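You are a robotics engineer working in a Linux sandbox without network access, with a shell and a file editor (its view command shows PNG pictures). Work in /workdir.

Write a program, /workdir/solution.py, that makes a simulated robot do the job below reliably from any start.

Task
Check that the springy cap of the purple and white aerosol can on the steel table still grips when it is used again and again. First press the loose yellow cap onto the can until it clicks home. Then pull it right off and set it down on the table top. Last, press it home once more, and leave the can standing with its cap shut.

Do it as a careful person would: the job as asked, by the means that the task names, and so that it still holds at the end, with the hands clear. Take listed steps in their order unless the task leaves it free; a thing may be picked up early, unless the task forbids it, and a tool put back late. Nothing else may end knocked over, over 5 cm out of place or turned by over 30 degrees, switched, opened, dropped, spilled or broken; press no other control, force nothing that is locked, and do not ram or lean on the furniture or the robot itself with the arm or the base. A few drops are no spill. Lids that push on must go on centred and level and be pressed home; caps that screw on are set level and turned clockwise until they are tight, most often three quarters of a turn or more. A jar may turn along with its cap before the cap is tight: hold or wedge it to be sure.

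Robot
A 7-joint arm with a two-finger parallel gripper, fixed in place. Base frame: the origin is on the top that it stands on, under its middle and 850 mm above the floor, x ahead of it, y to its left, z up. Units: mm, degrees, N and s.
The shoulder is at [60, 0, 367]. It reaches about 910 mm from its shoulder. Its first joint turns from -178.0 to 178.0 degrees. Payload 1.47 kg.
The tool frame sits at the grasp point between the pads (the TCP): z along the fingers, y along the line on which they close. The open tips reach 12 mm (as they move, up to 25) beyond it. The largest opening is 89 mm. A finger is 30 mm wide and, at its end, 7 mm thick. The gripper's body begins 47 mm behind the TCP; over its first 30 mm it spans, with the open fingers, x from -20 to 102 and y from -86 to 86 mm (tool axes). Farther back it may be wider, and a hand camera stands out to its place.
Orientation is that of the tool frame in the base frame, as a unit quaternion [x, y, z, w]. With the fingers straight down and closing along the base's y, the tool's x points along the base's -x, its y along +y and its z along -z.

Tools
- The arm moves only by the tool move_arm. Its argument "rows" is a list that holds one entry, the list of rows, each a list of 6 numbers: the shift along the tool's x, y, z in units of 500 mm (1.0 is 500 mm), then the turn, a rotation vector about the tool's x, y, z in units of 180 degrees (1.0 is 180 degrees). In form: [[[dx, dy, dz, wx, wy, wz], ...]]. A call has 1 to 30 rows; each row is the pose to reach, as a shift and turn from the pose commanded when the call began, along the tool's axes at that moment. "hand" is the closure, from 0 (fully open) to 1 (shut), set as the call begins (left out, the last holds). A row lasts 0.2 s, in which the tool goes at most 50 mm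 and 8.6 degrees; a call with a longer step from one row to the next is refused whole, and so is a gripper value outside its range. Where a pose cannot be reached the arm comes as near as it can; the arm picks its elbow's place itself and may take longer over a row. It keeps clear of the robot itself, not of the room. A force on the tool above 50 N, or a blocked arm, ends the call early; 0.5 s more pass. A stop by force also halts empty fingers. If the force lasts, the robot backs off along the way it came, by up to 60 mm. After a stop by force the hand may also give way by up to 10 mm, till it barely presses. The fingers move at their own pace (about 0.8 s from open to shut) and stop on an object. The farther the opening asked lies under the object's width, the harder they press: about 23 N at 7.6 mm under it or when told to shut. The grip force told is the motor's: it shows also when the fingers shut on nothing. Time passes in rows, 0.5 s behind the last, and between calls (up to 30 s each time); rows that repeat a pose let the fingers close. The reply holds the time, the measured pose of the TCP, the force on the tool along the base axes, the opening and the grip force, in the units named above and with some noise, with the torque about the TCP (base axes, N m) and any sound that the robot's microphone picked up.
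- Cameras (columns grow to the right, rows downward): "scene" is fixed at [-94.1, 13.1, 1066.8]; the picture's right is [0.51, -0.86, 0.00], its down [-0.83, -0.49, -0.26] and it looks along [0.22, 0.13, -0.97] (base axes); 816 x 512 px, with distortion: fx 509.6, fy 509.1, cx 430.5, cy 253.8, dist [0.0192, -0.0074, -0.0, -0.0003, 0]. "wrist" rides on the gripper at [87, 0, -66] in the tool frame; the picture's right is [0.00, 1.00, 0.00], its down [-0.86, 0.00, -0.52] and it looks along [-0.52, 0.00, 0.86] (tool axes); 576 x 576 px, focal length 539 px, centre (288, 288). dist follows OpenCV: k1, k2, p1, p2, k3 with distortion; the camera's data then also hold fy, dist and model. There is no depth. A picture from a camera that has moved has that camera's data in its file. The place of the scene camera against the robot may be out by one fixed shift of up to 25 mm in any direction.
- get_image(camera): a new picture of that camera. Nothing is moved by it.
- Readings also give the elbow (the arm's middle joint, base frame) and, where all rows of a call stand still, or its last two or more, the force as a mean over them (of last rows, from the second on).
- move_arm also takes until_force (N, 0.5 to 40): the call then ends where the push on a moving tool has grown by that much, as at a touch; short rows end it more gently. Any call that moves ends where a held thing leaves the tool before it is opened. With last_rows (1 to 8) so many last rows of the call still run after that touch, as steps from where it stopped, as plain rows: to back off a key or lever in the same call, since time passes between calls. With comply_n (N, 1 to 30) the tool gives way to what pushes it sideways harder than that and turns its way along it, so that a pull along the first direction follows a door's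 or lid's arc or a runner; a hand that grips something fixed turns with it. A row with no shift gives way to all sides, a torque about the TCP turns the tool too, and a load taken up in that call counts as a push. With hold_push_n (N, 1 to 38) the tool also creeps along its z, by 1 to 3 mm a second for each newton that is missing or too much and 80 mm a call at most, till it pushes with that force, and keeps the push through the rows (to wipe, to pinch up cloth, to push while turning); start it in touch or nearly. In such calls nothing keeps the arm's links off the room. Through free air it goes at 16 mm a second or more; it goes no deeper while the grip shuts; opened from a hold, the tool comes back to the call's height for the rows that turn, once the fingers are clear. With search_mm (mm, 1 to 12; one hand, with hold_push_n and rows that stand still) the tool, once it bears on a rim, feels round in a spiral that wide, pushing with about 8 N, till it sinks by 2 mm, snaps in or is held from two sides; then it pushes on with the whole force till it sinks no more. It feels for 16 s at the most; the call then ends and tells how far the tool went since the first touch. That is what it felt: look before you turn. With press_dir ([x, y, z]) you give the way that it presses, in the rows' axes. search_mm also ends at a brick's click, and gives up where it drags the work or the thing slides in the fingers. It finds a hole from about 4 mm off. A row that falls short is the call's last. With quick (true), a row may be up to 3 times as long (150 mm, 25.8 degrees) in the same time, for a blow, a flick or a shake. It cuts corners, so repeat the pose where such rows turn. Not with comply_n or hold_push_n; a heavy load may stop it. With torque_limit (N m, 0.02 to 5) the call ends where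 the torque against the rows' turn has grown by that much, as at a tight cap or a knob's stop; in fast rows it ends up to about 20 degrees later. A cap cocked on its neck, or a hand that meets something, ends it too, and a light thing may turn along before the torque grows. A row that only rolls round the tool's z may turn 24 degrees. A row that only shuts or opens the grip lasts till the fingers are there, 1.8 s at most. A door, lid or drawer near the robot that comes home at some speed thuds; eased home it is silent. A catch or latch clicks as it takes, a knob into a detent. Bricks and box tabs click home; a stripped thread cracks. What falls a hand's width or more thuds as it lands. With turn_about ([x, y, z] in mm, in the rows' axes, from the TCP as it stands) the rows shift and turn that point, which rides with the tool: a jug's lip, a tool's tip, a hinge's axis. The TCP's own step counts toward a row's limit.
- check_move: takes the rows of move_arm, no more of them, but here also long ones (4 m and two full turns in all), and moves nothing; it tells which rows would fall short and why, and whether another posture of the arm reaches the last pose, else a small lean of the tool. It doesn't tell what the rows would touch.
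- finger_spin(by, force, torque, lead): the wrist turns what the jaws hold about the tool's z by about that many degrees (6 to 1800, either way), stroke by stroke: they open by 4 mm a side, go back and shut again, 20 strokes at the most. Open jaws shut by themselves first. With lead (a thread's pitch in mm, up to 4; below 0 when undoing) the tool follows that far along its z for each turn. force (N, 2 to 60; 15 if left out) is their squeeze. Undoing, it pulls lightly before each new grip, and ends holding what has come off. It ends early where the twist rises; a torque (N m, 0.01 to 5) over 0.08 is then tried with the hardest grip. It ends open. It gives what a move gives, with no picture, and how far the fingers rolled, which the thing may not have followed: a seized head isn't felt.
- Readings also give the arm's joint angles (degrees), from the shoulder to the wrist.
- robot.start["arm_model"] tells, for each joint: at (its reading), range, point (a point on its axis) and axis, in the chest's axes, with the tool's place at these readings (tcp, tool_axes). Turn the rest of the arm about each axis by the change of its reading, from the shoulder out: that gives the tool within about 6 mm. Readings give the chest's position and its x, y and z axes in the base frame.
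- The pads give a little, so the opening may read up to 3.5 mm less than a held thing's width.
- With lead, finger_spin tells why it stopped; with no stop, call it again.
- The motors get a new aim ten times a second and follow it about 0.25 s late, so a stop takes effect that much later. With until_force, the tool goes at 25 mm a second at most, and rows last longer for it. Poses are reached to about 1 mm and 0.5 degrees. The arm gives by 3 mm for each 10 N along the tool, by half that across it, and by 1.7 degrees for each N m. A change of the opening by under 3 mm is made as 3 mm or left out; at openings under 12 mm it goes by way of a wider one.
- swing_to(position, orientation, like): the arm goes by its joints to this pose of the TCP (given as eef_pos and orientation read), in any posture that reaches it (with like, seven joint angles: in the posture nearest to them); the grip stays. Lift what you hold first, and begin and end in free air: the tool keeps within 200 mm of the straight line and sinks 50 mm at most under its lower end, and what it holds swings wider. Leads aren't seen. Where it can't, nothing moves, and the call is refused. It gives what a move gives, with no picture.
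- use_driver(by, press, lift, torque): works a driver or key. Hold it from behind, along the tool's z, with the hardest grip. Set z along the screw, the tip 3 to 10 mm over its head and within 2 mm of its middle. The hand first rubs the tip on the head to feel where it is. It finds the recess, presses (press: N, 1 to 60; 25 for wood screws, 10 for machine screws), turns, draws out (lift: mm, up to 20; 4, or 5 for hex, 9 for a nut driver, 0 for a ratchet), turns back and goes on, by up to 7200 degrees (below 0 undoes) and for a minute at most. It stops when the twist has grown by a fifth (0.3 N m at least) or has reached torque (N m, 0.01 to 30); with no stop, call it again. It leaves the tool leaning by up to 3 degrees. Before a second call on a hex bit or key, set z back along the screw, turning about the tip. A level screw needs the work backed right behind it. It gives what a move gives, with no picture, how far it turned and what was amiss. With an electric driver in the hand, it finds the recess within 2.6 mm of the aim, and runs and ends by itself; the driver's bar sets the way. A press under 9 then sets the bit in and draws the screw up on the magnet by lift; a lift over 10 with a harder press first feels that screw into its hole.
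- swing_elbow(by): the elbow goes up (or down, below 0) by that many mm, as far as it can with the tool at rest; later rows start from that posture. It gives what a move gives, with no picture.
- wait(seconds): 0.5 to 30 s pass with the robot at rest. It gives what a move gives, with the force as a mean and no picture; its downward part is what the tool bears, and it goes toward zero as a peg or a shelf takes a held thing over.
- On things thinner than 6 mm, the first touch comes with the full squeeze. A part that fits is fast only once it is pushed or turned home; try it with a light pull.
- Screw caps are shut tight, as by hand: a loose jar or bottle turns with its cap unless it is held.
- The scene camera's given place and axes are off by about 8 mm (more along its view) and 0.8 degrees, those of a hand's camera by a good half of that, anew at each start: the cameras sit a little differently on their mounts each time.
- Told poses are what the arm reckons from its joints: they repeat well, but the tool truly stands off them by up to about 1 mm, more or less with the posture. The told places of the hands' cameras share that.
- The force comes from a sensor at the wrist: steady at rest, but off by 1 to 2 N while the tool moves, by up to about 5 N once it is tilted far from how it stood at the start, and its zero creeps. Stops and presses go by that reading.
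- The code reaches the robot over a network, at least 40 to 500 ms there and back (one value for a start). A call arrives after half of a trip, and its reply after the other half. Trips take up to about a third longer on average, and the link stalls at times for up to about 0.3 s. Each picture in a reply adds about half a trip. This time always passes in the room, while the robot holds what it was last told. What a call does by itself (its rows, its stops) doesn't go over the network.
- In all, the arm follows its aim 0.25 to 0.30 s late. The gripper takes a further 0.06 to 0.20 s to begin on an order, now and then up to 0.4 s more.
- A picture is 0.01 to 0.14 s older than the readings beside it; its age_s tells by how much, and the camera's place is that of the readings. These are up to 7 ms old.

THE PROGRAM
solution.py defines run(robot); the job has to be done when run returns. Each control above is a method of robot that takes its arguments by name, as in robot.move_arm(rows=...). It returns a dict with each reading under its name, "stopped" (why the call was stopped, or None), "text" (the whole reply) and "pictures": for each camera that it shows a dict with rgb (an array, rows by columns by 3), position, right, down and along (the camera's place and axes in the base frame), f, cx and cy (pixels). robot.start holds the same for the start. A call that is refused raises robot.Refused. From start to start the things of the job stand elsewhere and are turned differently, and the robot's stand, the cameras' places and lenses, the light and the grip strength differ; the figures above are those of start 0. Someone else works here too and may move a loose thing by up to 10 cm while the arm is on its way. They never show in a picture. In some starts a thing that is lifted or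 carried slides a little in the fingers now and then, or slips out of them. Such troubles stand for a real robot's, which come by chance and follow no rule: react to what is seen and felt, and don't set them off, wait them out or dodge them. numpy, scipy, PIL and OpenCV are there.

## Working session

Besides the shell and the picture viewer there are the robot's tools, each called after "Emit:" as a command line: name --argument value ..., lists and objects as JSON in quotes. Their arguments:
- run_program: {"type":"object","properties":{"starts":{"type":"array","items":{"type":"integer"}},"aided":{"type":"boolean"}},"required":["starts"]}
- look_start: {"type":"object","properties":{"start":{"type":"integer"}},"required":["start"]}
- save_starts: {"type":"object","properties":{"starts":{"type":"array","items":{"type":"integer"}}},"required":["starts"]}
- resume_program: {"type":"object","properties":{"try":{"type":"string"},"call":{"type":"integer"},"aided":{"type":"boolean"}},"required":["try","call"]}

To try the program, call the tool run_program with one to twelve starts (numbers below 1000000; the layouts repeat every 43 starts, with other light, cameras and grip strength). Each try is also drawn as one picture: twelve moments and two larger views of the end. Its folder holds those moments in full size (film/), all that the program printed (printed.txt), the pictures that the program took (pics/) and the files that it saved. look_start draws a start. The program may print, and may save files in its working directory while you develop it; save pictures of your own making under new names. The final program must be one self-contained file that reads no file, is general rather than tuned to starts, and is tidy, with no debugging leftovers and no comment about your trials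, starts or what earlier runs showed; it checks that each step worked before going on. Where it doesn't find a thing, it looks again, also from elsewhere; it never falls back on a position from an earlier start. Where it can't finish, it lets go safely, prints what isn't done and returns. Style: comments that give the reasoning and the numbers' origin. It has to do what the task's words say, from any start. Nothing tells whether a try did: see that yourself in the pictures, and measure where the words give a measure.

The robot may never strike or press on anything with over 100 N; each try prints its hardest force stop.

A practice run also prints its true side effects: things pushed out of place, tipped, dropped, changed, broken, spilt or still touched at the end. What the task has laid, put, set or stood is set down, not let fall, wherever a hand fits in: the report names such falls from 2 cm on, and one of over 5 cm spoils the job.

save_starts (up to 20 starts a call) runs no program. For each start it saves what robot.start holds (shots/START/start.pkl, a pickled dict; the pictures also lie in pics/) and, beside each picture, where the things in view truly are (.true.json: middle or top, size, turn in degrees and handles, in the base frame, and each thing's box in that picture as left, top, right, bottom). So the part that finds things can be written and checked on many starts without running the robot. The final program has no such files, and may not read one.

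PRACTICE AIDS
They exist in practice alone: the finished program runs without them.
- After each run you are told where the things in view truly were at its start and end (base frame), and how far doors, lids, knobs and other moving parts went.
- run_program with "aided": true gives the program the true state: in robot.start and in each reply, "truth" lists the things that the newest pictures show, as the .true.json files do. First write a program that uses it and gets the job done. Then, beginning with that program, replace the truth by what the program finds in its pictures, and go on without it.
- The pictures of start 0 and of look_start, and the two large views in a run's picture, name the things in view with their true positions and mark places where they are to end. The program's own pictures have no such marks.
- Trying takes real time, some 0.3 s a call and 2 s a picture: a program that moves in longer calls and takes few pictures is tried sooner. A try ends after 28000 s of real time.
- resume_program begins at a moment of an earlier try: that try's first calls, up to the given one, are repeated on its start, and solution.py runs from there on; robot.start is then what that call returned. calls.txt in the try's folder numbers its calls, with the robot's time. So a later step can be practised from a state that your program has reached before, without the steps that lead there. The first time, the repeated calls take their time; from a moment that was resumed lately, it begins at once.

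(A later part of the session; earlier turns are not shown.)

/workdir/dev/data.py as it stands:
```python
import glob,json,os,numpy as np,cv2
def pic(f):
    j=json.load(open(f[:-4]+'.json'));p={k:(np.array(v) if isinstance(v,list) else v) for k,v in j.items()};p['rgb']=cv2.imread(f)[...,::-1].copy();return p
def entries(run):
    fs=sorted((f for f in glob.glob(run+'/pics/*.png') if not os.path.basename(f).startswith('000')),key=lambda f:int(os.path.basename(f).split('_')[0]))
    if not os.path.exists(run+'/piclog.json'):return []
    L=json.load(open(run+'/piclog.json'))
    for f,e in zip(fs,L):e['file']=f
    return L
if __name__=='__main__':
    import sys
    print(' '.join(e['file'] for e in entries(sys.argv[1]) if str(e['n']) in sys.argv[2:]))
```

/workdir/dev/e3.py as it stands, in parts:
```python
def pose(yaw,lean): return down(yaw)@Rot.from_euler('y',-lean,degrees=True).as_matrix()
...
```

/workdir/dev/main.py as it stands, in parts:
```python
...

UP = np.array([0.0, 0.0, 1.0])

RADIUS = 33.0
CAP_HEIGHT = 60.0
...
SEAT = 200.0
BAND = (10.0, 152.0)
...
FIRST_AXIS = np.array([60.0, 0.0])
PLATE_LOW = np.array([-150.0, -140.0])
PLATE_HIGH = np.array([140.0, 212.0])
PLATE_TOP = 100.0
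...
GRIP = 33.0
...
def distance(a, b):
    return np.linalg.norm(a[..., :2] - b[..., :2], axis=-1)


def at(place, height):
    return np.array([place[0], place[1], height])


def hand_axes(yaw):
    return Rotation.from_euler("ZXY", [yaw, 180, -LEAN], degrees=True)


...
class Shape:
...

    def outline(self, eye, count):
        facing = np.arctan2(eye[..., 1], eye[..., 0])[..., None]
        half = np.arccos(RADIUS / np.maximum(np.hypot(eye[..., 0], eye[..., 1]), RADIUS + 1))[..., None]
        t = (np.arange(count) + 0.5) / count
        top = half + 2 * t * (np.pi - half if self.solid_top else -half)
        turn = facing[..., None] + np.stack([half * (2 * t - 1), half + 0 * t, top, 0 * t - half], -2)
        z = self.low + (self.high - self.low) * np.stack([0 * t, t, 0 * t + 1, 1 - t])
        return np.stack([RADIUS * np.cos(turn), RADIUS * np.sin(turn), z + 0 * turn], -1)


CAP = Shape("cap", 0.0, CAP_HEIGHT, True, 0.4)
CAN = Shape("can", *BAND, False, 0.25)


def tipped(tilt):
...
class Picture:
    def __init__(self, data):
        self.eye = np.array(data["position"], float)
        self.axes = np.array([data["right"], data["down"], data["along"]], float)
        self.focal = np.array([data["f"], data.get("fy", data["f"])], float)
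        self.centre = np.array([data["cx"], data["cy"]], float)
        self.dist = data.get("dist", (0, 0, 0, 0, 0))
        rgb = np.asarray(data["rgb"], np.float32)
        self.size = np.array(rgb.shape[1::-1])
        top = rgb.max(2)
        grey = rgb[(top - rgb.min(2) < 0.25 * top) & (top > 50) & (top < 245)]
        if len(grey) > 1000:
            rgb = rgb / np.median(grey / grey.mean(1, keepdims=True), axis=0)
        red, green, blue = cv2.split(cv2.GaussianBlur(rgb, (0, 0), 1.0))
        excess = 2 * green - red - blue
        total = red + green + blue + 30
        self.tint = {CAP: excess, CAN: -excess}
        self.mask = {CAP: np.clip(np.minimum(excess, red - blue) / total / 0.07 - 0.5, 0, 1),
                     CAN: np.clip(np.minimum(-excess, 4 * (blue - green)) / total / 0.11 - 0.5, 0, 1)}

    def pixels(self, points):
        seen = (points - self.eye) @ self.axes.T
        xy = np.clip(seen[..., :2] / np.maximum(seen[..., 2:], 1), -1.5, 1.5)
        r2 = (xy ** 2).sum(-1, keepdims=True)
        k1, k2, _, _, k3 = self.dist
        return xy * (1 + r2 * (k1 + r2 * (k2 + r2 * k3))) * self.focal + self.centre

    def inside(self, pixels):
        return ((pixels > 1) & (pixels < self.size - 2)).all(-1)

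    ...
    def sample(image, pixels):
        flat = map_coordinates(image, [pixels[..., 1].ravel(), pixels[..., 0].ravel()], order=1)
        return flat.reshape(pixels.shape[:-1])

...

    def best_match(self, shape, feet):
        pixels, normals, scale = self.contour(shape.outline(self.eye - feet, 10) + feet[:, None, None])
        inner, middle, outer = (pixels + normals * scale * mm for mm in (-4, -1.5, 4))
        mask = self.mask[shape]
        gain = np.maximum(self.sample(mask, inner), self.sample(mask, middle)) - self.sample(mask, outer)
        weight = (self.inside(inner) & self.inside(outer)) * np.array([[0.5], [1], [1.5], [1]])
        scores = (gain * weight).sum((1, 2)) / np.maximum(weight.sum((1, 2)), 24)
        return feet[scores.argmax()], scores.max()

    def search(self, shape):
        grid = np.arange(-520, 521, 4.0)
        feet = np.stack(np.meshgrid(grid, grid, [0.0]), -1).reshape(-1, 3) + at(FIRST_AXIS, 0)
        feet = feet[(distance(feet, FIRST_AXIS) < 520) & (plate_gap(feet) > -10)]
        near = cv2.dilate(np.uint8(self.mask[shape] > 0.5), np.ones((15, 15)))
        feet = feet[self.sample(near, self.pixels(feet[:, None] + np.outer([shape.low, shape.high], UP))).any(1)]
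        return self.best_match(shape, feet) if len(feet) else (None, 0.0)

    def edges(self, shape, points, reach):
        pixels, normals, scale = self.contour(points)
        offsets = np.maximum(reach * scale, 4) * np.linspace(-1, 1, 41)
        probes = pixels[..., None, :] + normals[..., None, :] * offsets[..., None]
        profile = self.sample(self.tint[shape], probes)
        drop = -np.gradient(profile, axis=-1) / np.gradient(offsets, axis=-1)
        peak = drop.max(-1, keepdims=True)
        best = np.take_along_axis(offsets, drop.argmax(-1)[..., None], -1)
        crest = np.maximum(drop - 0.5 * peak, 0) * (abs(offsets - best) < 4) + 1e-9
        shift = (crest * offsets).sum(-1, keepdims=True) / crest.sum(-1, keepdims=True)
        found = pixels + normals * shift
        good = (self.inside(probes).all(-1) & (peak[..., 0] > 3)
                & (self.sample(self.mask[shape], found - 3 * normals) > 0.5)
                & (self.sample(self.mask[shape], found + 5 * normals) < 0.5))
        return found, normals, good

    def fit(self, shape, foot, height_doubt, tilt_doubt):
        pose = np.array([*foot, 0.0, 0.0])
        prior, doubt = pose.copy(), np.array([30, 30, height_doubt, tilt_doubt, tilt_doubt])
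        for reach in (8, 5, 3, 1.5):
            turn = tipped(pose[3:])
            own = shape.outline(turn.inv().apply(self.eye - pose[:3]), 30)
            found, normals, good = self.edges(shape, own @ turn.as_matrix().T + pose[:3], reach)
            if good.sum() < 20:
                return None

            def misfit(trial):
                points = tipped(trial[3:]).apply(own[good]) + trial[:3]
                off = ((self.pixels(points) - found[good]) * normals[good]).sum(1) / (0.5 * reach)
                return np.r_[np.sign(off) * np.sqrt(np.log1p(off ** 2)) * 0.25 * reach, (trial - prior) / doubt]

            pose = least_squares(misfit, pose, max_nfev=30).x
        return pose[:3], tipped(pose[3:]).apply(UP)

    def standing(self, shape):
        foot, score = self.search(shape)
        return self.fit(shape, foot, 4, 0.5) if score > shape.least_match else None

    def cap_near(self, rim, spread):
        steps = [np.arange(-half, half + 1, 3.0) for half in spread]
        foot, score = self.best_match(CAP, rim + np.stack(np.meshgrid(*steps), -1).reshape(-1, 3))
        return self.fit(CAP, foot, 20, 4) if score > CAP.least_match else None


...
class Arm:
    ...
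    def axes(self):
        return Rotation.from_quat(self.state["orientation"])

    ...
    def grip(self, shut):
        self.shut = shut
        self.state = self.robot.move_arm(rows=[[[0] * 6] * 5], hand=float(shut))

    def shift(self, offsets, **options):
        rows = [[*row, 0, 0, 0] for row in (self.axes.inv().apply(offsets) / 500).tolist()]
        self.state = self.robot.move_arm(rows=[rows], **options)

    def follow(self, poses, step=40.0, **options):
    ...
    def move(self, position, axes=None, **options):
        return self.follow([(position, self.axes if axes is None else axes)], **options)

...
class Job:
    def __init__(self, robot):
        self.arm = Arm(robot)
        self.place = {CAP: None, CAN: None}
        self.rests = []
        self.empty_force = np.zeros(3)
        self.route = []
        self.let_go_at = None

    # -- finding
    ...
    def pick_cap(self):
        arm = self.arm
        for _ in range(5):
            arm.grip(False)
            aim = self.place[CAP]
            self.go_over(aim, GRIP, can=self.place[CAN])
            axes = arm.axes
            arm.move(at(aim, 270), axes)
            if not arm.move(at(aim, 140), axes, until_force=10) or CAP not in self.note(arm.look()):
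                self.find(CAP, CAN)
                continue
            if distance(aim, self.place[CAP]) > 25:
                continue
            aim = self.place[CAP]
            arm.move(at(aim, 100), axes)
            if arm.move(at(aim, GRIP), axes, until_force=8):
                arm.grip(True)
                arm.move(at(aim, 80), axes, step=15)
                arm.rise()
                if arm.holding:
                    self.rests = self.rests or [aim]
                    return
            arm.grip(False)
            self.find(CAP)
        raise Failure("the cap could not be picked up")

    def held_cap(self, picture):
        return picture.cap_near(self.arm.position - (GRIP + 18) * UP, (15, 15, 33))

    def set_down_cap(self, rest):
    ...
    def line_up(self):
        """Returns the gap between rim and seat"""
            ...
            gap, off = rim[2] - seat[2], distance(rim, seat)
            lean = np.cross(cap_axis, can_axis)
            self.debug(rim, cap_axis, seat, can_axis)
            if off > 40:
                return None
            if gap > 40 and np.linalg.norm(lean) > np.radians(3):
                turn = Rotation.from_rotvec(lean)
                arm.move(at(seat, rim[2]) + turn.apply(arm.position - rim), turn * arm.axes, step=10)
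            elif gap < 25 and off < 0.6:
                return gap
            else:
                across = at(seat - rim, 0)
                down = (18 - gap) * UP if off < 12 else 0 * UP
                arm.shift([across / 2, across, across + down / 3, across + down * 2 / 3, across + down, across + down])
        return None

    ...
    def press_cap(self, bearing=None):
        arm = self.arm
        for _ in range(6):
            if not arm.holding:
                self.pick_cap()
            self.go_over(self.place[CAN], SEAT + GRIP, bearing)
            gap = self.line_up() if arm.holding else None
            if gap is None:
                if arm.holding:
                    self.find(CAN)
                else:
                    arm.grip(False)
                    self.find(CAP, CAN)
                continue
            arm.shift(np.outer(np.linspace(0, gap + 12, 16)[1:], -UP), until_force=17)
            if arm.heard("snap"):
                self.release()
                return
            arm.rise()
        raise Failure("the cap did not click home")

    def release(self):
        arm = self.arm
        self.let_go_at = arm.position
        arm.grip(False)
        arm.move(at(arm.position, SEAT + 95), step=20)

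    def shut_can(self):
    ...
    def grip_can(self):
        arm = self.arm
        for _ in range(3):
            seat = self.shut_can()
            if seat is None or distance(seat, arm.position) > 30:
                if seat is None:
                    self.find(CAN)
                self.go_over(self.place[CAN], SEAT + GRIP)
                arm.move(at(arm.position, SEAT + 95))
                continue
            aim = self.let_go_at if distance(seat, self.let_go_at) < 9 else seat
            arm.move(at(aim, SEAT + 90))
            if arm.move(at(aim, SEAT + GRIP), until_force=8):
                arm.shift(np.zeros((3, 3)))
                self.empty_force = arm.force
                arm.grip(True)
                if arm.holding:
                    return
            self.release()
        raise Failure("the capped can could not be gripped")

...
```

View /workdir/dev/m.jpg

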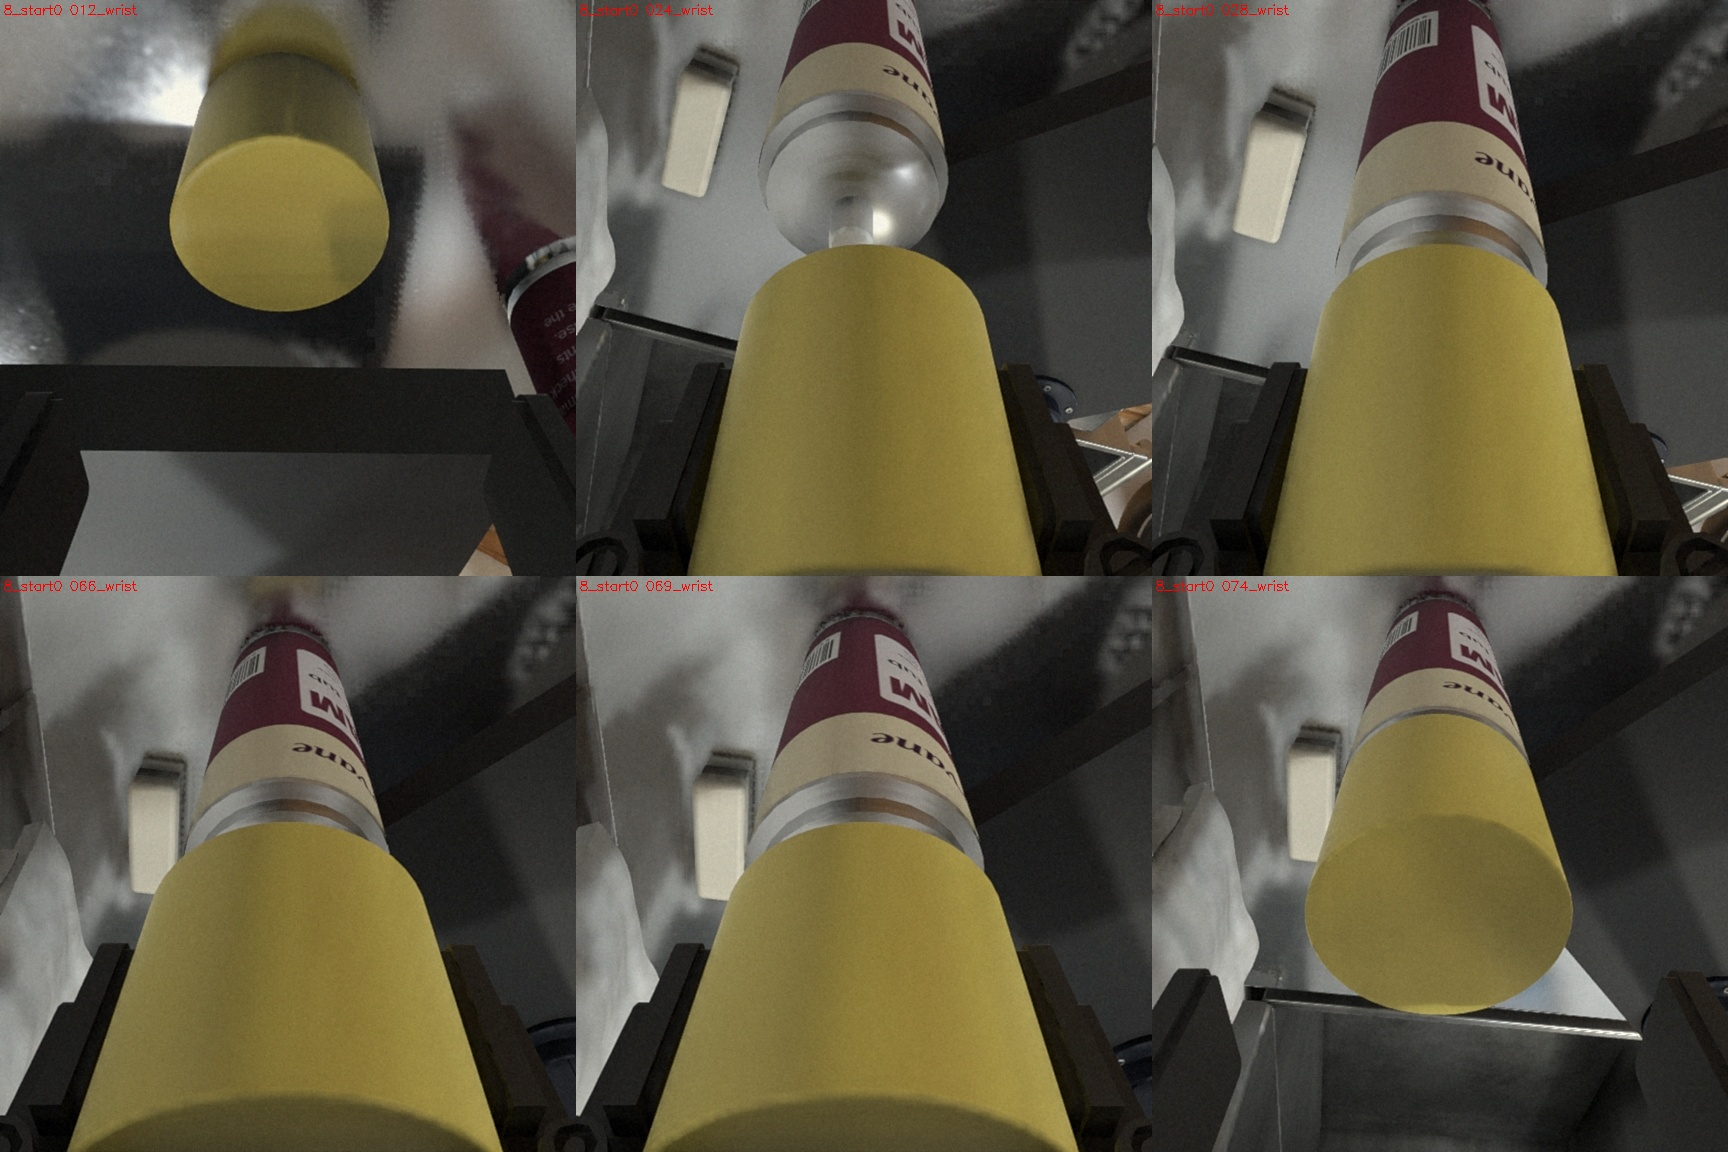

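```bash
cd /workdir/dev; python - <<'E'
s=open('main.py').read()
s=s.replace("""    def outline(self, eye, count):
""","""    def outline(self, eye, count, squash):
        eye = eye @ np.linalg.inv(squash)
""").replace("z + 0 * turn], -1)","z + 0 * turn], -1) @ squash")
s=s.replace("def best_match(self, shape, feet):","def best_match(self, shape, feet, squash=ROUND):").replace("shape.outline(self.eye - feet, 10)","shape.outline(self.eye - feet, 10, squash)")
s=s.replace("height_doubt, tilt_doubt):","height_doubt, tilt_doubt, squash=ROUND):").replace("pose[:3]), 30)","pose[:3]), 30, squash)")
s=s.replace("def cap_near(self, rim, spread):","def cap_near(self, rim, spread, squash=ROUND):").replace(".reshape(-1, 3))\n        return self.fit(CAP, foot, 20, 4)",".reshape(-1, 3), squash)\n        return self.fit(CAP, foot, 20, 4, squash)")
s=s.replace("UP = np.array([0.0, 0.0, 1.0])\n","UP = np.array([0.0, 0.0, 1.0])\nROUND = np.eye(3)\n")
open('main.py','w').write(s)
E
cat > t4.py <<'E'
from data import *
from main import *
np.set_printoptions(precision=1,suppress=True,linewidth=200)
for run,ns in(('../runs/038_start0',(18,22,56)),('../runs/038_start1',(21,86,39,102))):
  for e in entries(run):
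    if e['n'] not in ns:continue
    P=Picture(pic(e['file']));R=Rotation.from_quat(e['q']);y=R.apply([0,1,0]);x=np.cross(y,-UP);tr=np.array(e['truth']['lid']['centre'])-30*UP
    for a,b in ([(33,(e['w']+1)/2),(35,(e['w']+1)/2),(37,(e['w']+1)/2),(33,e['w']/2)] if e['w']<60 else [(33,33)]):
        S=np.eye(3)+(b/33-1)*np.outer(y,y)+(a/33-1)*np.outer(x,x)
        r=P.cap_near(np.array(e['p'])-51*UP,(15,15,33),S);d=r[0]-tr
        print(e['n'],e['w'],a,b,np.array([d@x,d@y,d[2]]),np.degrees([r[1]@x,r[1]@y]),e['truth']['lid']['tilt'])
E
python t4.py
```

```text
18 57.4 33 29.2 [-4.7  1.  -5.3] [-0.2  0. ] 0
18 57.4 35 29.2 [-5.2  1.  -3.7] [-0.5  0.1] 0
18 57.4 37 29.2 [-5.6  0.9 -2.1] [-1.   0.2] 0
18 57.4 33 28.7 [-3.2  1.  -3.5] [-0.3  0. ] 0
22 57.4 33 29.2 [-3.9  1.2 -5.7] [-0.1 -0.1] 0
22 57.4 35 29.2 [-4.2  1.1 -3.9] [-0.5 -0.1] 0
22 57.4 37 29.2 [-4.7  1.1 -2.3] [-0.9  0. ] 0
22 57.4 33 28.7 [-2.3  1.2 -3.8] [-0.2 -0.1] 0
56 65.1 33 33 [-2.   1.1 -4.1] [-0.2 -0.5] 1
21 56.8 33 28.9 [4.1 0.4 0.6] [ 1. -0.] 0
21 56.8 35 28.9 [3.9 0.3 1.8] [-0.6  0.3] 0
21 56.8 37 28.9 [3.4 0.2 2.8] [-1.9  0.6] 0
21 56.8 33 28.4 [5.8 0.4 2.3] [0.5 0.1] 0
39 66.0 33 33 [5.5 0.1 3.8] [0.7 0.2] 0
86 56.4 33 28.7 [5.3 0.6 0.2] [ 0.4 -0.2] 0
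86 56.4 35 28.7 [4.8 0.5 1. ] [-1.3  0. ] 0
86 56.4 37 28.7 [4.3 0.5 1.8] [-2.8  0.4] 0
86 56.4 33 28.2 [6.8 0.6 1.7] [-0.3 -0.3] 0
102 65.7 33 33 [ 5.2 -0.5  2.7] [ 0.4 -0.3] 1
```

```bash
cd /workdir/dev; cat > t5.py <<'E'
from data import *
from main import *
ims=[]
for run,ns in(('../runs/038_start0',(56,60)),('../runs/038_start1',(39,102))):
  for e in entries(run):
    if e['n'] not in ns:continue
    d=pic(e['file']);P=Picture(d);f,ax=P.standing(CAN);im=d['rgb'][...,::-1].copy();im=(255*(im/255.)**.7).astype(np.uint8)
    k=2.5;im=cv2.resize(im[:300,130:450],None,fx=k,fy=k,interpolation=cv2.INTER_CUBIC);raw=im.copy()
    T=Rotation.from_rotvec(np.cross(UP,ax)).as_matrix()
    for sh in(CAN,Shape('c',191,200,False,0)):
        pts=sh.outline((P.eye-f)@T,30,ROUND)@T.T+f
        for q in P.pixels(pts).reshape(-1,2):cv2.circle(im,tuple(((q-[130,0]+.5)*k).astype(int)),1,(0,255,0),-1)
    fo,no,g=P.edges(CAN,CAN.outline((P.eye-f)@T,30,ROUND)@T.T+f,1.5)
    for q in fo[g]:cv2.circle(im,tuple(((q-[130,0]+.5)*k).astype(int)),1,(255,0,0),-1)
    ims.append(im)
cv2.imwrite('m.jpg',np.vstack([np.hstack(ims[:2]),np.hstack(ims[2:])]))
E
python t5.py
```

```text
(no output)
```

View /workdir/dev/m.jpg

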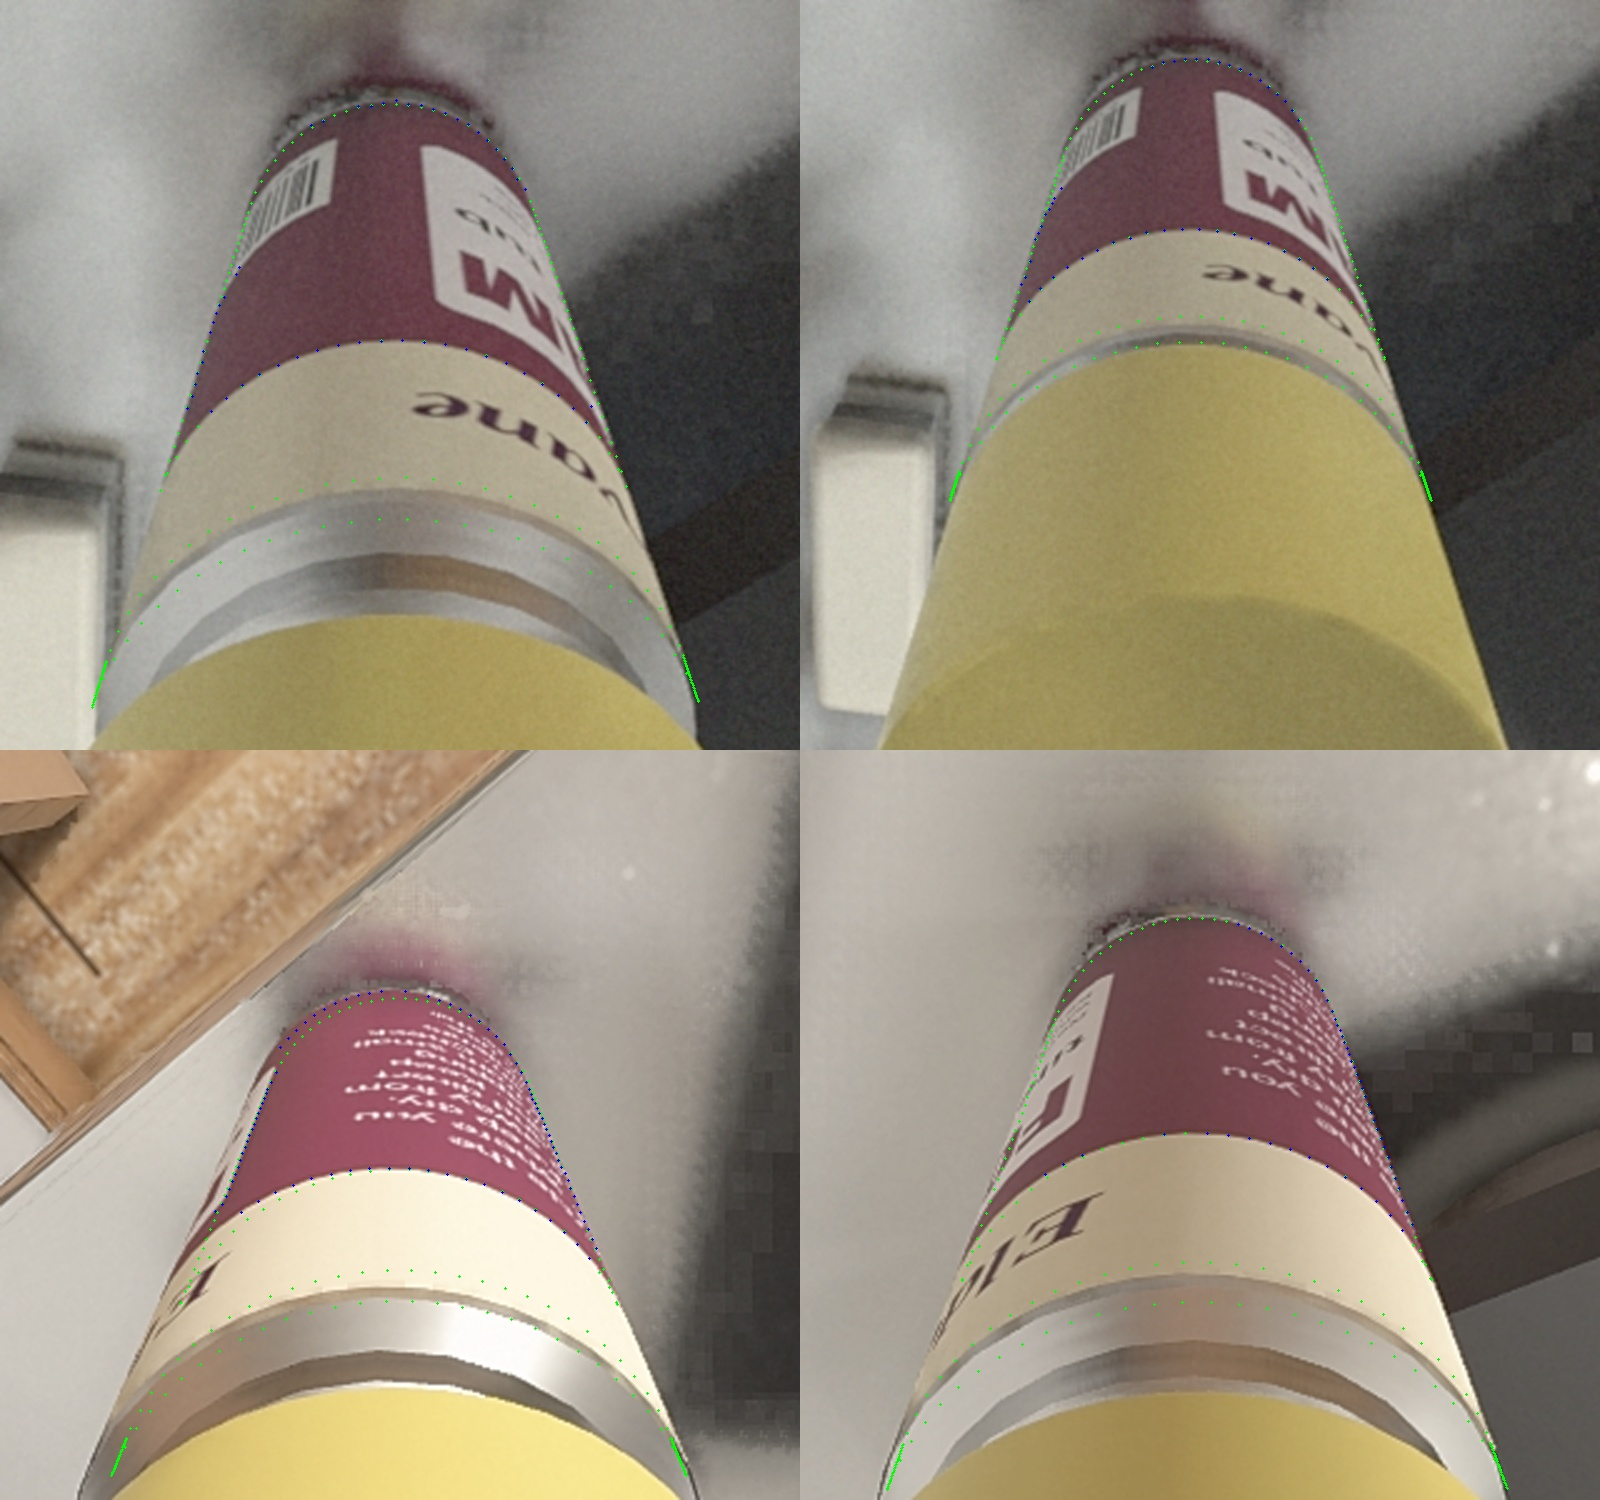

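```bash
cd /workdir/dev; python - <<'E'
s=open('main.py').read()
def rep(a,b,n=1):
    global s
    assert s.count(a)>=1,a
    s=s.replace(a,b)
rep('''CAN = Shape("can", *BAND, False, 0.25)
''','''CAN = Shape("can", *BAND, False, 0.25)
COLLAR = Shape("collar", BAND[1], 194.0, False, 0)
''')
rep("self.tint = {CAP: excess, CAN: -excess}","self.tint = {CAP: excess, CAN: -excess, COLLAR: red + green - 2 * blue}")
rep('''        good = (self.inside(probes).all(-1) & (peak[..., 0] > 3)
                & (self.sample(self.mask[shape], found - 3 * normals) > 0.5)
                & (self.sample(self.mask[shape], found + 5 * normals) < 0.5))
        return found, normals, good
''','''        inner, outer = (self.sample(self.tint[shape], found + normals * px) for px in (-3, 3))
        return found, normals, self.inside(probes).all(-1) & (inner > 20) & (outer < 0.55 * inner)
''')
rep('''            own = shape.outline(turn.inv().apply(self.eye - pose[:3]), 30, squash)
            found, normals, good = self.edges(shape, own @ turn.as_matrix().T + pose[:3], reach)
''','''            runs = []
            for part in (CAN, COLLAR) if shape is CAN else (shape,):
                own = part.outline(turn.inv().apply(self.eye - pose[:3]), 30, squash)
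                runs.append((own, *self.edges(part, own @ turn.as_matrix().T + pose[:3], reach)))
            own, found, normals, good = map(np.concatenate, zip(*runs))
''')
rep('''        return picture.cap_near(self.arm.position - (GRIP + 18) * UP, (15, 15, 33))
''','''        width, across = self.arm.state["grip_width"], self.arm.axes.apply([0, 1, 0])
        squash = ROUND + (width / (2 * RADIUS) - 1) * np.outer(across, across) * (width < 63)
        return picture.cap_near(self.arm.position - (GRIP + 12) * UP, (15, 15, 30), squash)
''')
rep('''            elif gap < 25 and off < 0.6:
                return gap
            else:
                across = at(seat - rim, 0)
                down = (18 - gap) * UP if off < 12 else 0 * UP
''','''            elif gap < 25 and off < 1.2:
                return at(0.5 * (seat - rim), -gap)
            else:
                across = at(seat - rim, 0) * (1 if gap > 25 or off > 2 else 0.7)
                down = (18 - gap) * UP if off < 12 else 0 * UP
''')
rep('''            gap = self.line_up() if arm.holding else None
            if gap is None:''','''            way = self.line_up() if arm.holding else None
            if way is None:''')
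rep('''            arm.shift(np.outer(np.linspace(0, gap + 12, 16)[1:], -UP), until_force=17)
''','''            arm.shift([at(way, z) for z in np.linspace(0, way[2] - 12, 16)[1:]], until_force=17)
''')
rep('''        self.let_go_at = arm.position
        arm.grip(False)
        arm.move(at(arm.position, SEAT + 95), step=20)
''','''        arm.grip(False)
        arm.follow([(at(arm.position, SEAT + 70), arm.axes), (at(arm.position, SEAT + 95), hand_axes(arm.yaw))], step=20)
''')
rep("        self.let_go_at = None\n","")
rep('''            aim = self.let_go_at if distance(seat, self.let_go_at) < 9 else seat
            arm.move(at(aim, SEAT + 90))
            if arm.move(at(aim, SEAT + GRIP), until_force=8):''','''            arm.move(at(seat, SEAT + 90), hand_axes(arm.yaw))
            if arm.move(at(seat, SEAT + GRIP), hand_axes(arm.yaw), until_force=8):''')
rep("PLATE_LOW = np.array([-150.0, -140.0])","PLATE_LOW = np.array([-150.0, -132.0])");rep("PLATE_HIGH = np.array([140.0, 212.0])","PLATE_HIGH = np.array([135.0, 212.0])")
open('main.py','w').write(s)
E
cat > t6.py <<'E'
import sys,glob
from data import *
import main
from main import *
np.set_printoptions(precision=1,suppress=True,linewidth=200)
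for run in sorted(sum((glob.glob('../runs/%s*'%a) for a in sys.argv[1:]),[])):
  print(run)
  for e in entries(run):
    if e['cam']!='wrist' or not('line_up' in e['where'] or 'shut_can' in e['where']) or e['p'][2]>320:continue
    P=Picture(pic(e['file']));R=Rotation.from_quat(e['q']);y=R.apply([0,1,0]);x=np.cross(y,-UP);T=np.array([x,y,UP])
    can=P.standing(CAN);tc=np.array(e['truth']['aerosol can']['centre'])+85*UP;tl=np.array(e['truth']['lid']['centre'])-30*UP
    if not can:print(e['n'],'no can');continue
    seat=can[0]+200*can[1];w=e['w']
    S=ROUND+(w/66-1)*np.outer(y,y)*(w<63)
    cap=P.cap_near(seat,(6,6,12)) if w>80 else P.cap_near(np.array(e['p'])-45*UP,(15,15,30),S)
    print(e['n'],e['where'][-13:-5],w,'z%.0f'%tl[2],'can err',T@(seat-tc),np.degrees(T@can[1])[:2],'cap err',cap and T@(cap[0]-tl),cap and np.degrees(T@cap[1])[:2],e['truth']['lid']['tilt'],'| rel',cap and T@(cap[0]-tl-seat+tc))
E
python t6.py 038
```

```text
../runs/038_start0
18 /line_up 57.4 z275 can err [-0.9  1.7 -0.6] [ 0.1 -0.3] cap err [-3.1  1.  -3.5] [-0.4 -0. ] 0 | rel [-2.2 -0.7 -2.9]
20 /line_up 57.4 z275 can err [-0.7  1.4 -0.7] [ 0.1 -0.5] cap err [-2.6  1.2 -3.3] [-0.3 -0.2] 0 | rel [-1.9 -0.2 -2.6]
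22 /line_up 57.4 z237 can err [-1.1  1.4 -1.5] [ 0.  -0.6] cap err [-2.2  1.2 -3.7] [-0.4 -0.2] 0 | rel [-1.  -0.2 -2.2]
28 /line_up 57.4 z275 can err [-1.3  1.8 -0.7] [-0.  -0.1] cap err [-5.4  1.5 -2.9] [ 5.  -0.6] 6 | rel [-4.2 -0.3 -2.2]
30 /line_up 57.4 z276 can err [-0.6  1.3 -0.6] [-0.1 -0. ] cap err [-2.3  1.5 -2.8] [ 0.5 -0.6] 1 | rel [-1.8  0.2 -2.1]
32 /line_up 57.4 z239 can err [-1.3  1.5 -1.9] [-0.2 -0.1] cap err [-3.   1.3 -3.4] [ 0.4 -0.6] 1 | rel [-1.7 -0.2 -1.5]
38 /line_up 56.7 z275 can err [-0.9  1.6 -0.4] [-0.  0.] cap err [-4.5  1.8 -1. ] [ 7.1 -0.5] 8 | rel [-3.6  0.2 -0.6]
40 /line_up 56.7 z277 can err [-0.8  1.3 -1.3] [-0.2 -0.3] cap err [-1.4  1.5 -2. ] [ 1.  -0.7] 1 | rel [-0.6  0.1 -0.6]
42 /line_up 56.7 z239 can err [-1.   1.3 -1.7] [-0.2 -0.2] cap err [-1.8  1.8 -1.5] [ 1.1 -0.5] 1 | rel [-0.8  0.5  0.2]
44 /line_up 56.7 z238 can err [-0.9  1.2 -1.9] [-0.1 -0.2] cap err [-1.9  1.1 -1.5] [ 1.1 -0.5] 1 | rel [-1.  -0.1  0.4]
50 /line_up 56.7 z274 can err [-0.6  1.3 -0.9] [-0.1 -0.2] cap err [-5.5  0.7 -1.2] [ 7.9 -0.3] 8 | rel [-4.9 -0.5 -0.3]
52 /line_up 56.7 z277 can err [-0.2  1.4 -1.1] [-0.2  0.1] cap err [-1.5  1.6 -1.6] [-0.3 -0.6] 1 | rel [-1.3  0.2 -0.6]
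54 /line_up 65.1 z241 can err [-0.5  1.4 -1.8] [-0.2  0.3] cap err [-2.3  1.7 -4. ] [-0.3 -0.4] 1 | rel [-1.8  0.3 -2.3]
56 /line_up 65.1 z220 can err [-0.9  1.6 -2.1] [-0.3  0.3] cap err [-2.   1.1 -4.1] [-0.2 -0.5] 1 | rel [-1.1 -0.4 -2. ]
60 shut_can 88.7 z200 can err [-0.3  1.7 -1.4] [-0.2  0.1] cap err [-1.9  1.8 -5.4] [-0.1  0.3] 0 | rel [-1.7  0.1 -3.9]
67 shut_can 88.7 z200 can err [-1.   2.2 -0.8] [ 0.1 -0.1] cap err [-3.3  1.8 -4.5] [0.1 0.1] 0 | rel [-2.4 -0.4 -3.7]
116 /line_up 56.1 z275 can err [-0.9  1.1 -0.7] [-0.  -0.2] cap err [-1.3  0.6 -0.6] [-0.6  0.2] 0 | rel [-0.4 -0.5  0.1]
118 /line_up 56.1 z275 can err [-0.6  0.7 -1.1] [ 0.1 -0.1] cap err [-0.9  0.5 -1. ] [-0.5  0.2] 0 | rel [-0.2 -0.2  0.2]
120 /line_up 56.1 z237 can err [-1.3  0.8 -1.6] [ 0.  -0.2] cap err [-1.7  0.7 -1. ] [-0.3  0.1] 0 | rel [-0.4 -0.1  0.6]
126 /line_up 56.1 z276 can err [-0.6  0.9 -0.5] [ 0.  -0.1] cap err [-2.3  1.  -1.3] [3.  0.3] 3 | rel [-1.7  0.1 -0.8]
128 /line_up 56.1 z277 can err [-0.5  0.8 -0.7] [-0.1  0.1] cap err [-0.7  0.9 -0.4] [-0.3  0.2] 0 | rel [-0.2  0.1  0.3]
130 /line_up 56.1 z238 can err [-1.   0.9 -1.6] [-0.2  0.2] cap err [-1.3  0.7 -1.1] [-0.3  0.2] 0 | rel [-0.3 -0.1  0.5]
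132 /line_up 56.1 z238 can err [-1.   0.8 -1.6] [-0.2  0.1] cap err [-0.8  0.6 -0.6] [-0.3  0.3] 0 | rel [ 0.3 -0.2  0.9]
138 /line_up 56.1 z275 can err [-1.   0.8 -0.6] [ 0.  -0.4] cap err [-3.5  0.3 -1. ] [4.2 0.1] 5 | rel [-2.5 -0.5 -0.4]
140 /line_up 56.1 z276 can err [-0.2  0.8 -1. ] [-0.1  0.3] cap err [-1.   0.7 -1.1] [-0.2  0.3] 0 | rel [-0.8 -0.1 -0.1]
142 /line_up 56.1 z239 can err [-0.8  0.8 -1.4] [-0.1  0.5] cap err [-1.1  1.1 -0.6] [-0.2  0.3] 0 | rel [-0.3  0.3  0.8]
144 /line_up 56.1 z239 can err [-0.7  0.9 -1.9] [-0.1  0.5] cap err [-0.9  1.5 -0.8] [-0.1  0.3] 0 | rel [-0.1  0.6  1.1]
146 /line_up 56.1 z239 can err [-0.8  0.8 -1.6] [-0.1  0.5] cap err [-0.6  1.5 -1. ] [-0.1  0.3] 0 | rel [0.2 0.7 0.6]
152 /line_up 56.1 z275 can err [-0.9  1.  -0.7] [ 0.1 -0.2] cap err [-3.9  0.6 -0.2] [5.2 0.2] 6 | rel [-3.  -0.4  0.5]
154 /line_up 56.1 z277 can err [-0.4  0.8 -0.8] [-0.1  0.2] cap err [-1.3  0.9 -0.8] [-0.1  0.4] 0 | rel [-0.9  0.1  0.1]
156 /line_up 56.1 z239 can err [-0.6  0.8 -1.5] [-0.1  0.1] cap err [-0.7  1.3 -0.7] [-0.1  0.2] 0 | rel [-0.1  0.5  0.9]
162 /line_up 56.1 z275 can err [-0.5  0.8 -0.1] [-0.   0.2] cap err [-3.7  1.6 -0.6] [5.4 0.4] 6 | rel [-3.2  0.8 -0.5]
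164 /line_up 56.1 z277 can err [-0.3  0.6 -0.7] [-0.1  0.4] cap err [-1.5  1.7 -1.1] [-0.   0.3] 0 | rel [-1.2  1.  -0.5]
166 /line_up 56.1 z239 can err [-0.9  0.7 -1.6] [-0.1  0.3] cap err [-1.4  1.6 -0.4] [0.1 0.2] 0 | rel [-0.5  0.9  1.2]
168 /line_up 56.1 z239 can err [-0.9  0.9 -1.6] [-0.1  0.3] cap err [-0.9  1.8 -0.5] [0.1 0.2] 0 | rel [-0.1  0.9  1.1]
174 /line_up 56.1 z275 can err [-0.8  0.6 -0.5] [-0.  -0.5] cap err [-4.2  1.  -0. ] [5.3 0.2] 6 | rel [-3.4  0.4  0.5]
176 /line_up 56.1 z277 can err [-0.4  0.6 -0.9] [-0.2  0.3] cap err [-1.4  0.9 -1. ] [0.2 0.4] 0 | rel [-0.9  0.3 -0. ]
178 /line_up 56.1 z240 can err [-0.7  0.8 -1.5] [-0.1  0.3] cap err [-1.2  1.6 -0.9] [0.2 0.3] 0 | rel [-0.5  0.9  0.6]
180 /line_up 56.1 z239 can err [-0.9  0.7 -1.7] [-0.1  0.3] cap err [-1.5  1.  -1. ] [0.2 0.3] 0 | rel [-0.7  0.4  0.8]
182 /line_up 56.1 z237 can err [-0.9  0.8 -1.8] [-0.1  0.4] cap err [-1.   1.4 -0.5] [0.3 0.3] 0 | rel [-0.2  0.6  1.3]
184 /line_up 56.1 z239 can err [-0.8  0.7 -1.7] [-0.1  0.4] cap err [-1.1  1.6 -0.3] [0.1 0.3] 0 | rel [-0.3  0.9  1.4]
186 /line_up 56.1 z238 can err [-0.8  0.6 -1.6] [-0.2  0.4] cap err [-0.9  1.1 -0.6] [0.1 0.3] 0 | rel [-0.1  0.5  1.1]
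188 /line_up 56.1 z239 can err [-0.8  0.7 -1.6] [-0.1  0.4] cap err [-1.3  1.1 -0.4] [0.1 0.3] 0 | rel [-0.5  0.4  1.2]
../runs/038_start1
21 /line_up 56.8 z269 can err [ 5.4 -0.   3. ] [-0.4 -0. ] cap err [5.4 0.6 1.7] [ 0.1 -0.9] 0 | rel [ 0.   0.6 -1.4]
23 /line_up 56.8 z270 can err [ 5.5 -0.4  2.7] [ 0.3 -0.7] cap err [ 3.8  0.8 -1.3] [-0.  -2.2] 4 | rel [-1.7  1.2 -4. ]
25 /line_up 56.8 z233 can err [ 6.5 -0.2  3.8] [ 0.4 -0.6] cap err [ 4.1  1.  -1.3] [-0.5 -2.1] 4 | rel [-2.4  1.2 -5.1]
31 /line_up 66.0 z252 can err [5.9 0.1 3.8] [-0.3  0.4] cap err [-0.9 -1.2  1.4] [7.5 4. ] 15 | rel [-6.8 -1.3 -2.4]
33 /line_up 66.0 z252 can err [6.4 0.2 4.4] [0.4 4.4] cap err [1.2 2.2 2.3] [7.3 1.3] 10 | rel [-5.2  2.1 -2.1]
35 /line_up 66.0 z252 can err [ 5.5 -0.4  3.1] [0.3 2.6] cap err [3.5 1.  2.8] [5.8 0.2] 6 | rel [-1.9  1.4 -0.3]
37 /line_up 66.0 z252 can err [ 4.9 -0.1  2.3] [ 0.3 -0.1] cap err [ 6.  -0.4  3.5] [0.8 0. ] 0 | rel [ 1.1 -0.2  1.1]
39 /line_up 66.0 z213 can err [6.4 0.3 5.6] [0.5 0.2] cap err [5.4 0.1 3.7] [0.8 0.2] 0 | rel [-1.  -0.2 -1.9]
41 /line_up 66.0 z207 can err [ 5.7 -0.1  3.7] [0.3 0. ] cap err [ 5.8 -0.2  3.4] [0.9 0.1] 0 | rel [ 0.1 -0.1 -0.3]
45 shut_can 88.8 z200 can err [ 4.5 -1.3 -0.2] [0.3 0.1] cap err [ 4.6 -0.8  2.5] [0.5 0.3] 0 | rel [0.2 0.5 2.7]
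86 /line_up 56.4 z270 can err [ 5.9 -0.5  1.2] [0.  0.1] cap err [ 4.6  0.9 -3.9] [-5.3 -0.9] 0 | rel [-1.3  1.4 -5.1]
88 /line_up 56.4 z271 can err [ 7.2 -0.3  3.8] [ 0.4 -0.8] cap err [ 5.9 -0.2 -3.8] [-8.  -1.6] 3 | rel [-1.3  0.1 -7.6]
90 /line_up 56.4 z233 can err [ 7.3 -0.   3.5] [ 0.4 -0.9] cap err [ 5.9  0.8 -3.6] [-8.2 -1.8] 3 | rel [-1.4  0.8 -7.1]
96 /line_up 65.7 z253 can err [ 6.9 -0.4  2.6] [0.3 0.1] cap err [-0.  -0.2  3.3] [12.   0.4] 12 | rel [-6.9  0.3  0.7]
98 /line_up 65.7 z253 can err [ 6.9 -0.2  4.4] [0.4 1.8] cap err [3.5 0.9 2.8] [4.3 0.4] 4 | rel [-3.4  1.1 -1.5]
100 /line_up 65.7 z252 can err [ 6.  -0.4  2.8] [ 0.4 -0.3] cap err [ 5.3 -0.2  3.4] [1.5 0.3] 1 | rel [-0.6  0.2  0.6]
102 /line_up 65.7 z215 can err [ 7.1 -0.   4.7] [0.5 0. ] cap err [ 5.1 -0.6  3.2] [1.5 0.4] 1 | rel [-1.9 -0.6 -1.4]
106 shut_can 88.8 z200 can err [ 5.7 -0.6  1.7] [ 0.3 -0.2] cap err [ 5.6 -0.3  2.3] [ 0.7 -0. ] 0 | rel [-0.2  0.4  0.5]
118 /line_up 65.7 z253 can err [ 6.4 -0.3  2.6] [ 0.3 -0.3] cap err [ 0.4 -0.2  2. ] [10.8 -0.2] 11 | rel [-6.   0.1 -0.6]
120 /line_up 65.7 z252 can err [ 6.6 -0.1  4.4] [0.5 0.2] cap err [4.  0.2 2.6] [ 3.5 -0.5] 4 | rel [-2.6  0.3 -1.8]
122 /line_up 65.7 z216 can err [6.8 0.2 4.1] [0.5 0.1] cap err [3.3 0.4 2. ] [ 3.5 -0.5] 4 | rel [-3.5  0.2 -2.2]
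124 /line_up 65.7 z219 can err [ 6.5 -0.2  3.6] [0.4 0.1] cap err [3.2 0.2 2.1] [ 3.4 -0.5] 4 | rel [-3.2  0.4 -1.5]
126 /line_up 65.7 z218 can err [7.1 0.1 4.4] [0.5 0.1] cap err [3.7 0.6 2. ] [ 3.7 -0.5] 4 | rel [-3.4  0.6 -2.4]
128 /line_up 65.7 z218 can err [ 6.6 -0.2  3.7] [0.4 0. ] cap err [3.4 0.2 2. ] [ 3.5 -0.5] 4 | rel [-3.3  0.4 -1.7]
132 shut_can 88.8 z200 can err [ 6.1 -0.4  2.8] [0.4 0.3] cap err [ 5.4 -0.1  1.8] [0.8 0.4] 0 | rel [-0.7  0.3 -1. ]
142 shut_can 88.8 z201 can err [ 8.6 -3.2  1.3] [ 0.2 -0.6] cap err [ 7.2 -1.2  1.4] [ 2.8 -0.8] 2 | rel [-1.4  2.   0.1]
161 shut_can 88.8 z200 can err [6.2 0.  4.6] [-0.3  0.5] cap err [ 5.1 -0.2  1.2] [0.8 0.2] 0 | rel [-1.1 -0.3 -3.4]
```

```bash
cd /workdir/dev; cat > ov.py <<'E'
import sys
from data import *
from main import *
np.set_printoptions(precision=1,suppress=True,linewidth=200)
def draw(im,P,shape,fit,S=ROUND,k=1.4):
    if not fit:return
    f,ax=fit;T=Rotation.from_rotvec(np.cross(UP,ax)).as_matrix()
    for sh in ((CAN,COLLAR) if shape is CAN else (CAP,)):
        pts=sh.outline((P.eye-f)@T,30,S)@T.T+f
        for q in P.pixels(pts).reshape(-1,2):cv2.circle(im,tuple(((q+.5)*k).astype(int)),1,(0,255,0),-1)
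        fo,no,g=P.edges(sh,pts,1.5)
        for q in fo[g]:cv2.circle(im,tuple(((q+.5)*k).astype(int)),1,(255,0,0),-1)
ims=[]
for a in sys.argv[1:]:
    run,ns=a.split(':')
    for e in entries('../runs/'+run):
        if str(e['n']) not in ns.split(','):continue
        d=pic(e['file']);P=Picture(d);im=cv2.resize(d['rgb'][...,::-1].copy(),None,fx=1.4,fy=1.4,interpolation=cv2.INTER_CUBIC)
        y=Rotation.from_quat(e['q']).apply([0,1,0]);w=e['w'];S=ROUND+(w/66-1)*np.outer(y,y)*(w<63)
        can=P.standing(CAN);draw(im,P,CAN,can)
        cap=P.cap_near(np.array(e['p'])-45*UP,(15,15,30),S) if 45<w<80 else P.cap_near(can[0]+200*can[1],(6,6,12)) if 'shut_can' in e['where'] and can else P.standing(CAP)
        draw(im,P,CAP,cap,S);print(run,e['n'],can,cap,P.search(CAN),P.search(CAP),[(t['centre'],t['tilt']) for t in e['truth'].values()]);ims.append(cv2.resize(im,(806,806)))
if len(ims)%2:ims.append(ims[0]*0)
cv2.imwrite('m.jpg',np.vstack([np.hstack(ims[i:i+2]) for i in range(0,len(ims),2)]))
E
python ov.py 038_start1:86,23
```

```text
038_start1 23 (array([  31.9, -227.7,    2.7]), array([-0.,  0.,  1.])) (array([  21.1, -228.1,  268.7]), array([ 0., -0.,  1.])) (array([  32., -228.,    0.]), np.float64(0.5260542944073677)) (array([468.,  72.,   0.]), np.float64(0.3564869619905949)) [([36.0, -226.0, 115.0], 0), ([25.0, -228.0, 300.0], 4)]
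038_start1 86 (array([  72. , -165.5,    1.2]), array([-0., -0.,  1.])) (array([  65.2, -172.8,  266.1]), array([0.1, 0.1, 1. ])) (array([  72., -168.,    0.]), np.float64(0.505292253175252)) (array([368., 128.,   0.]), np.float64(0.2987454287707806)) [([74.0, -160.0, 115.0], 0), ([68.0, -169.0, 300.0], 0)]
```

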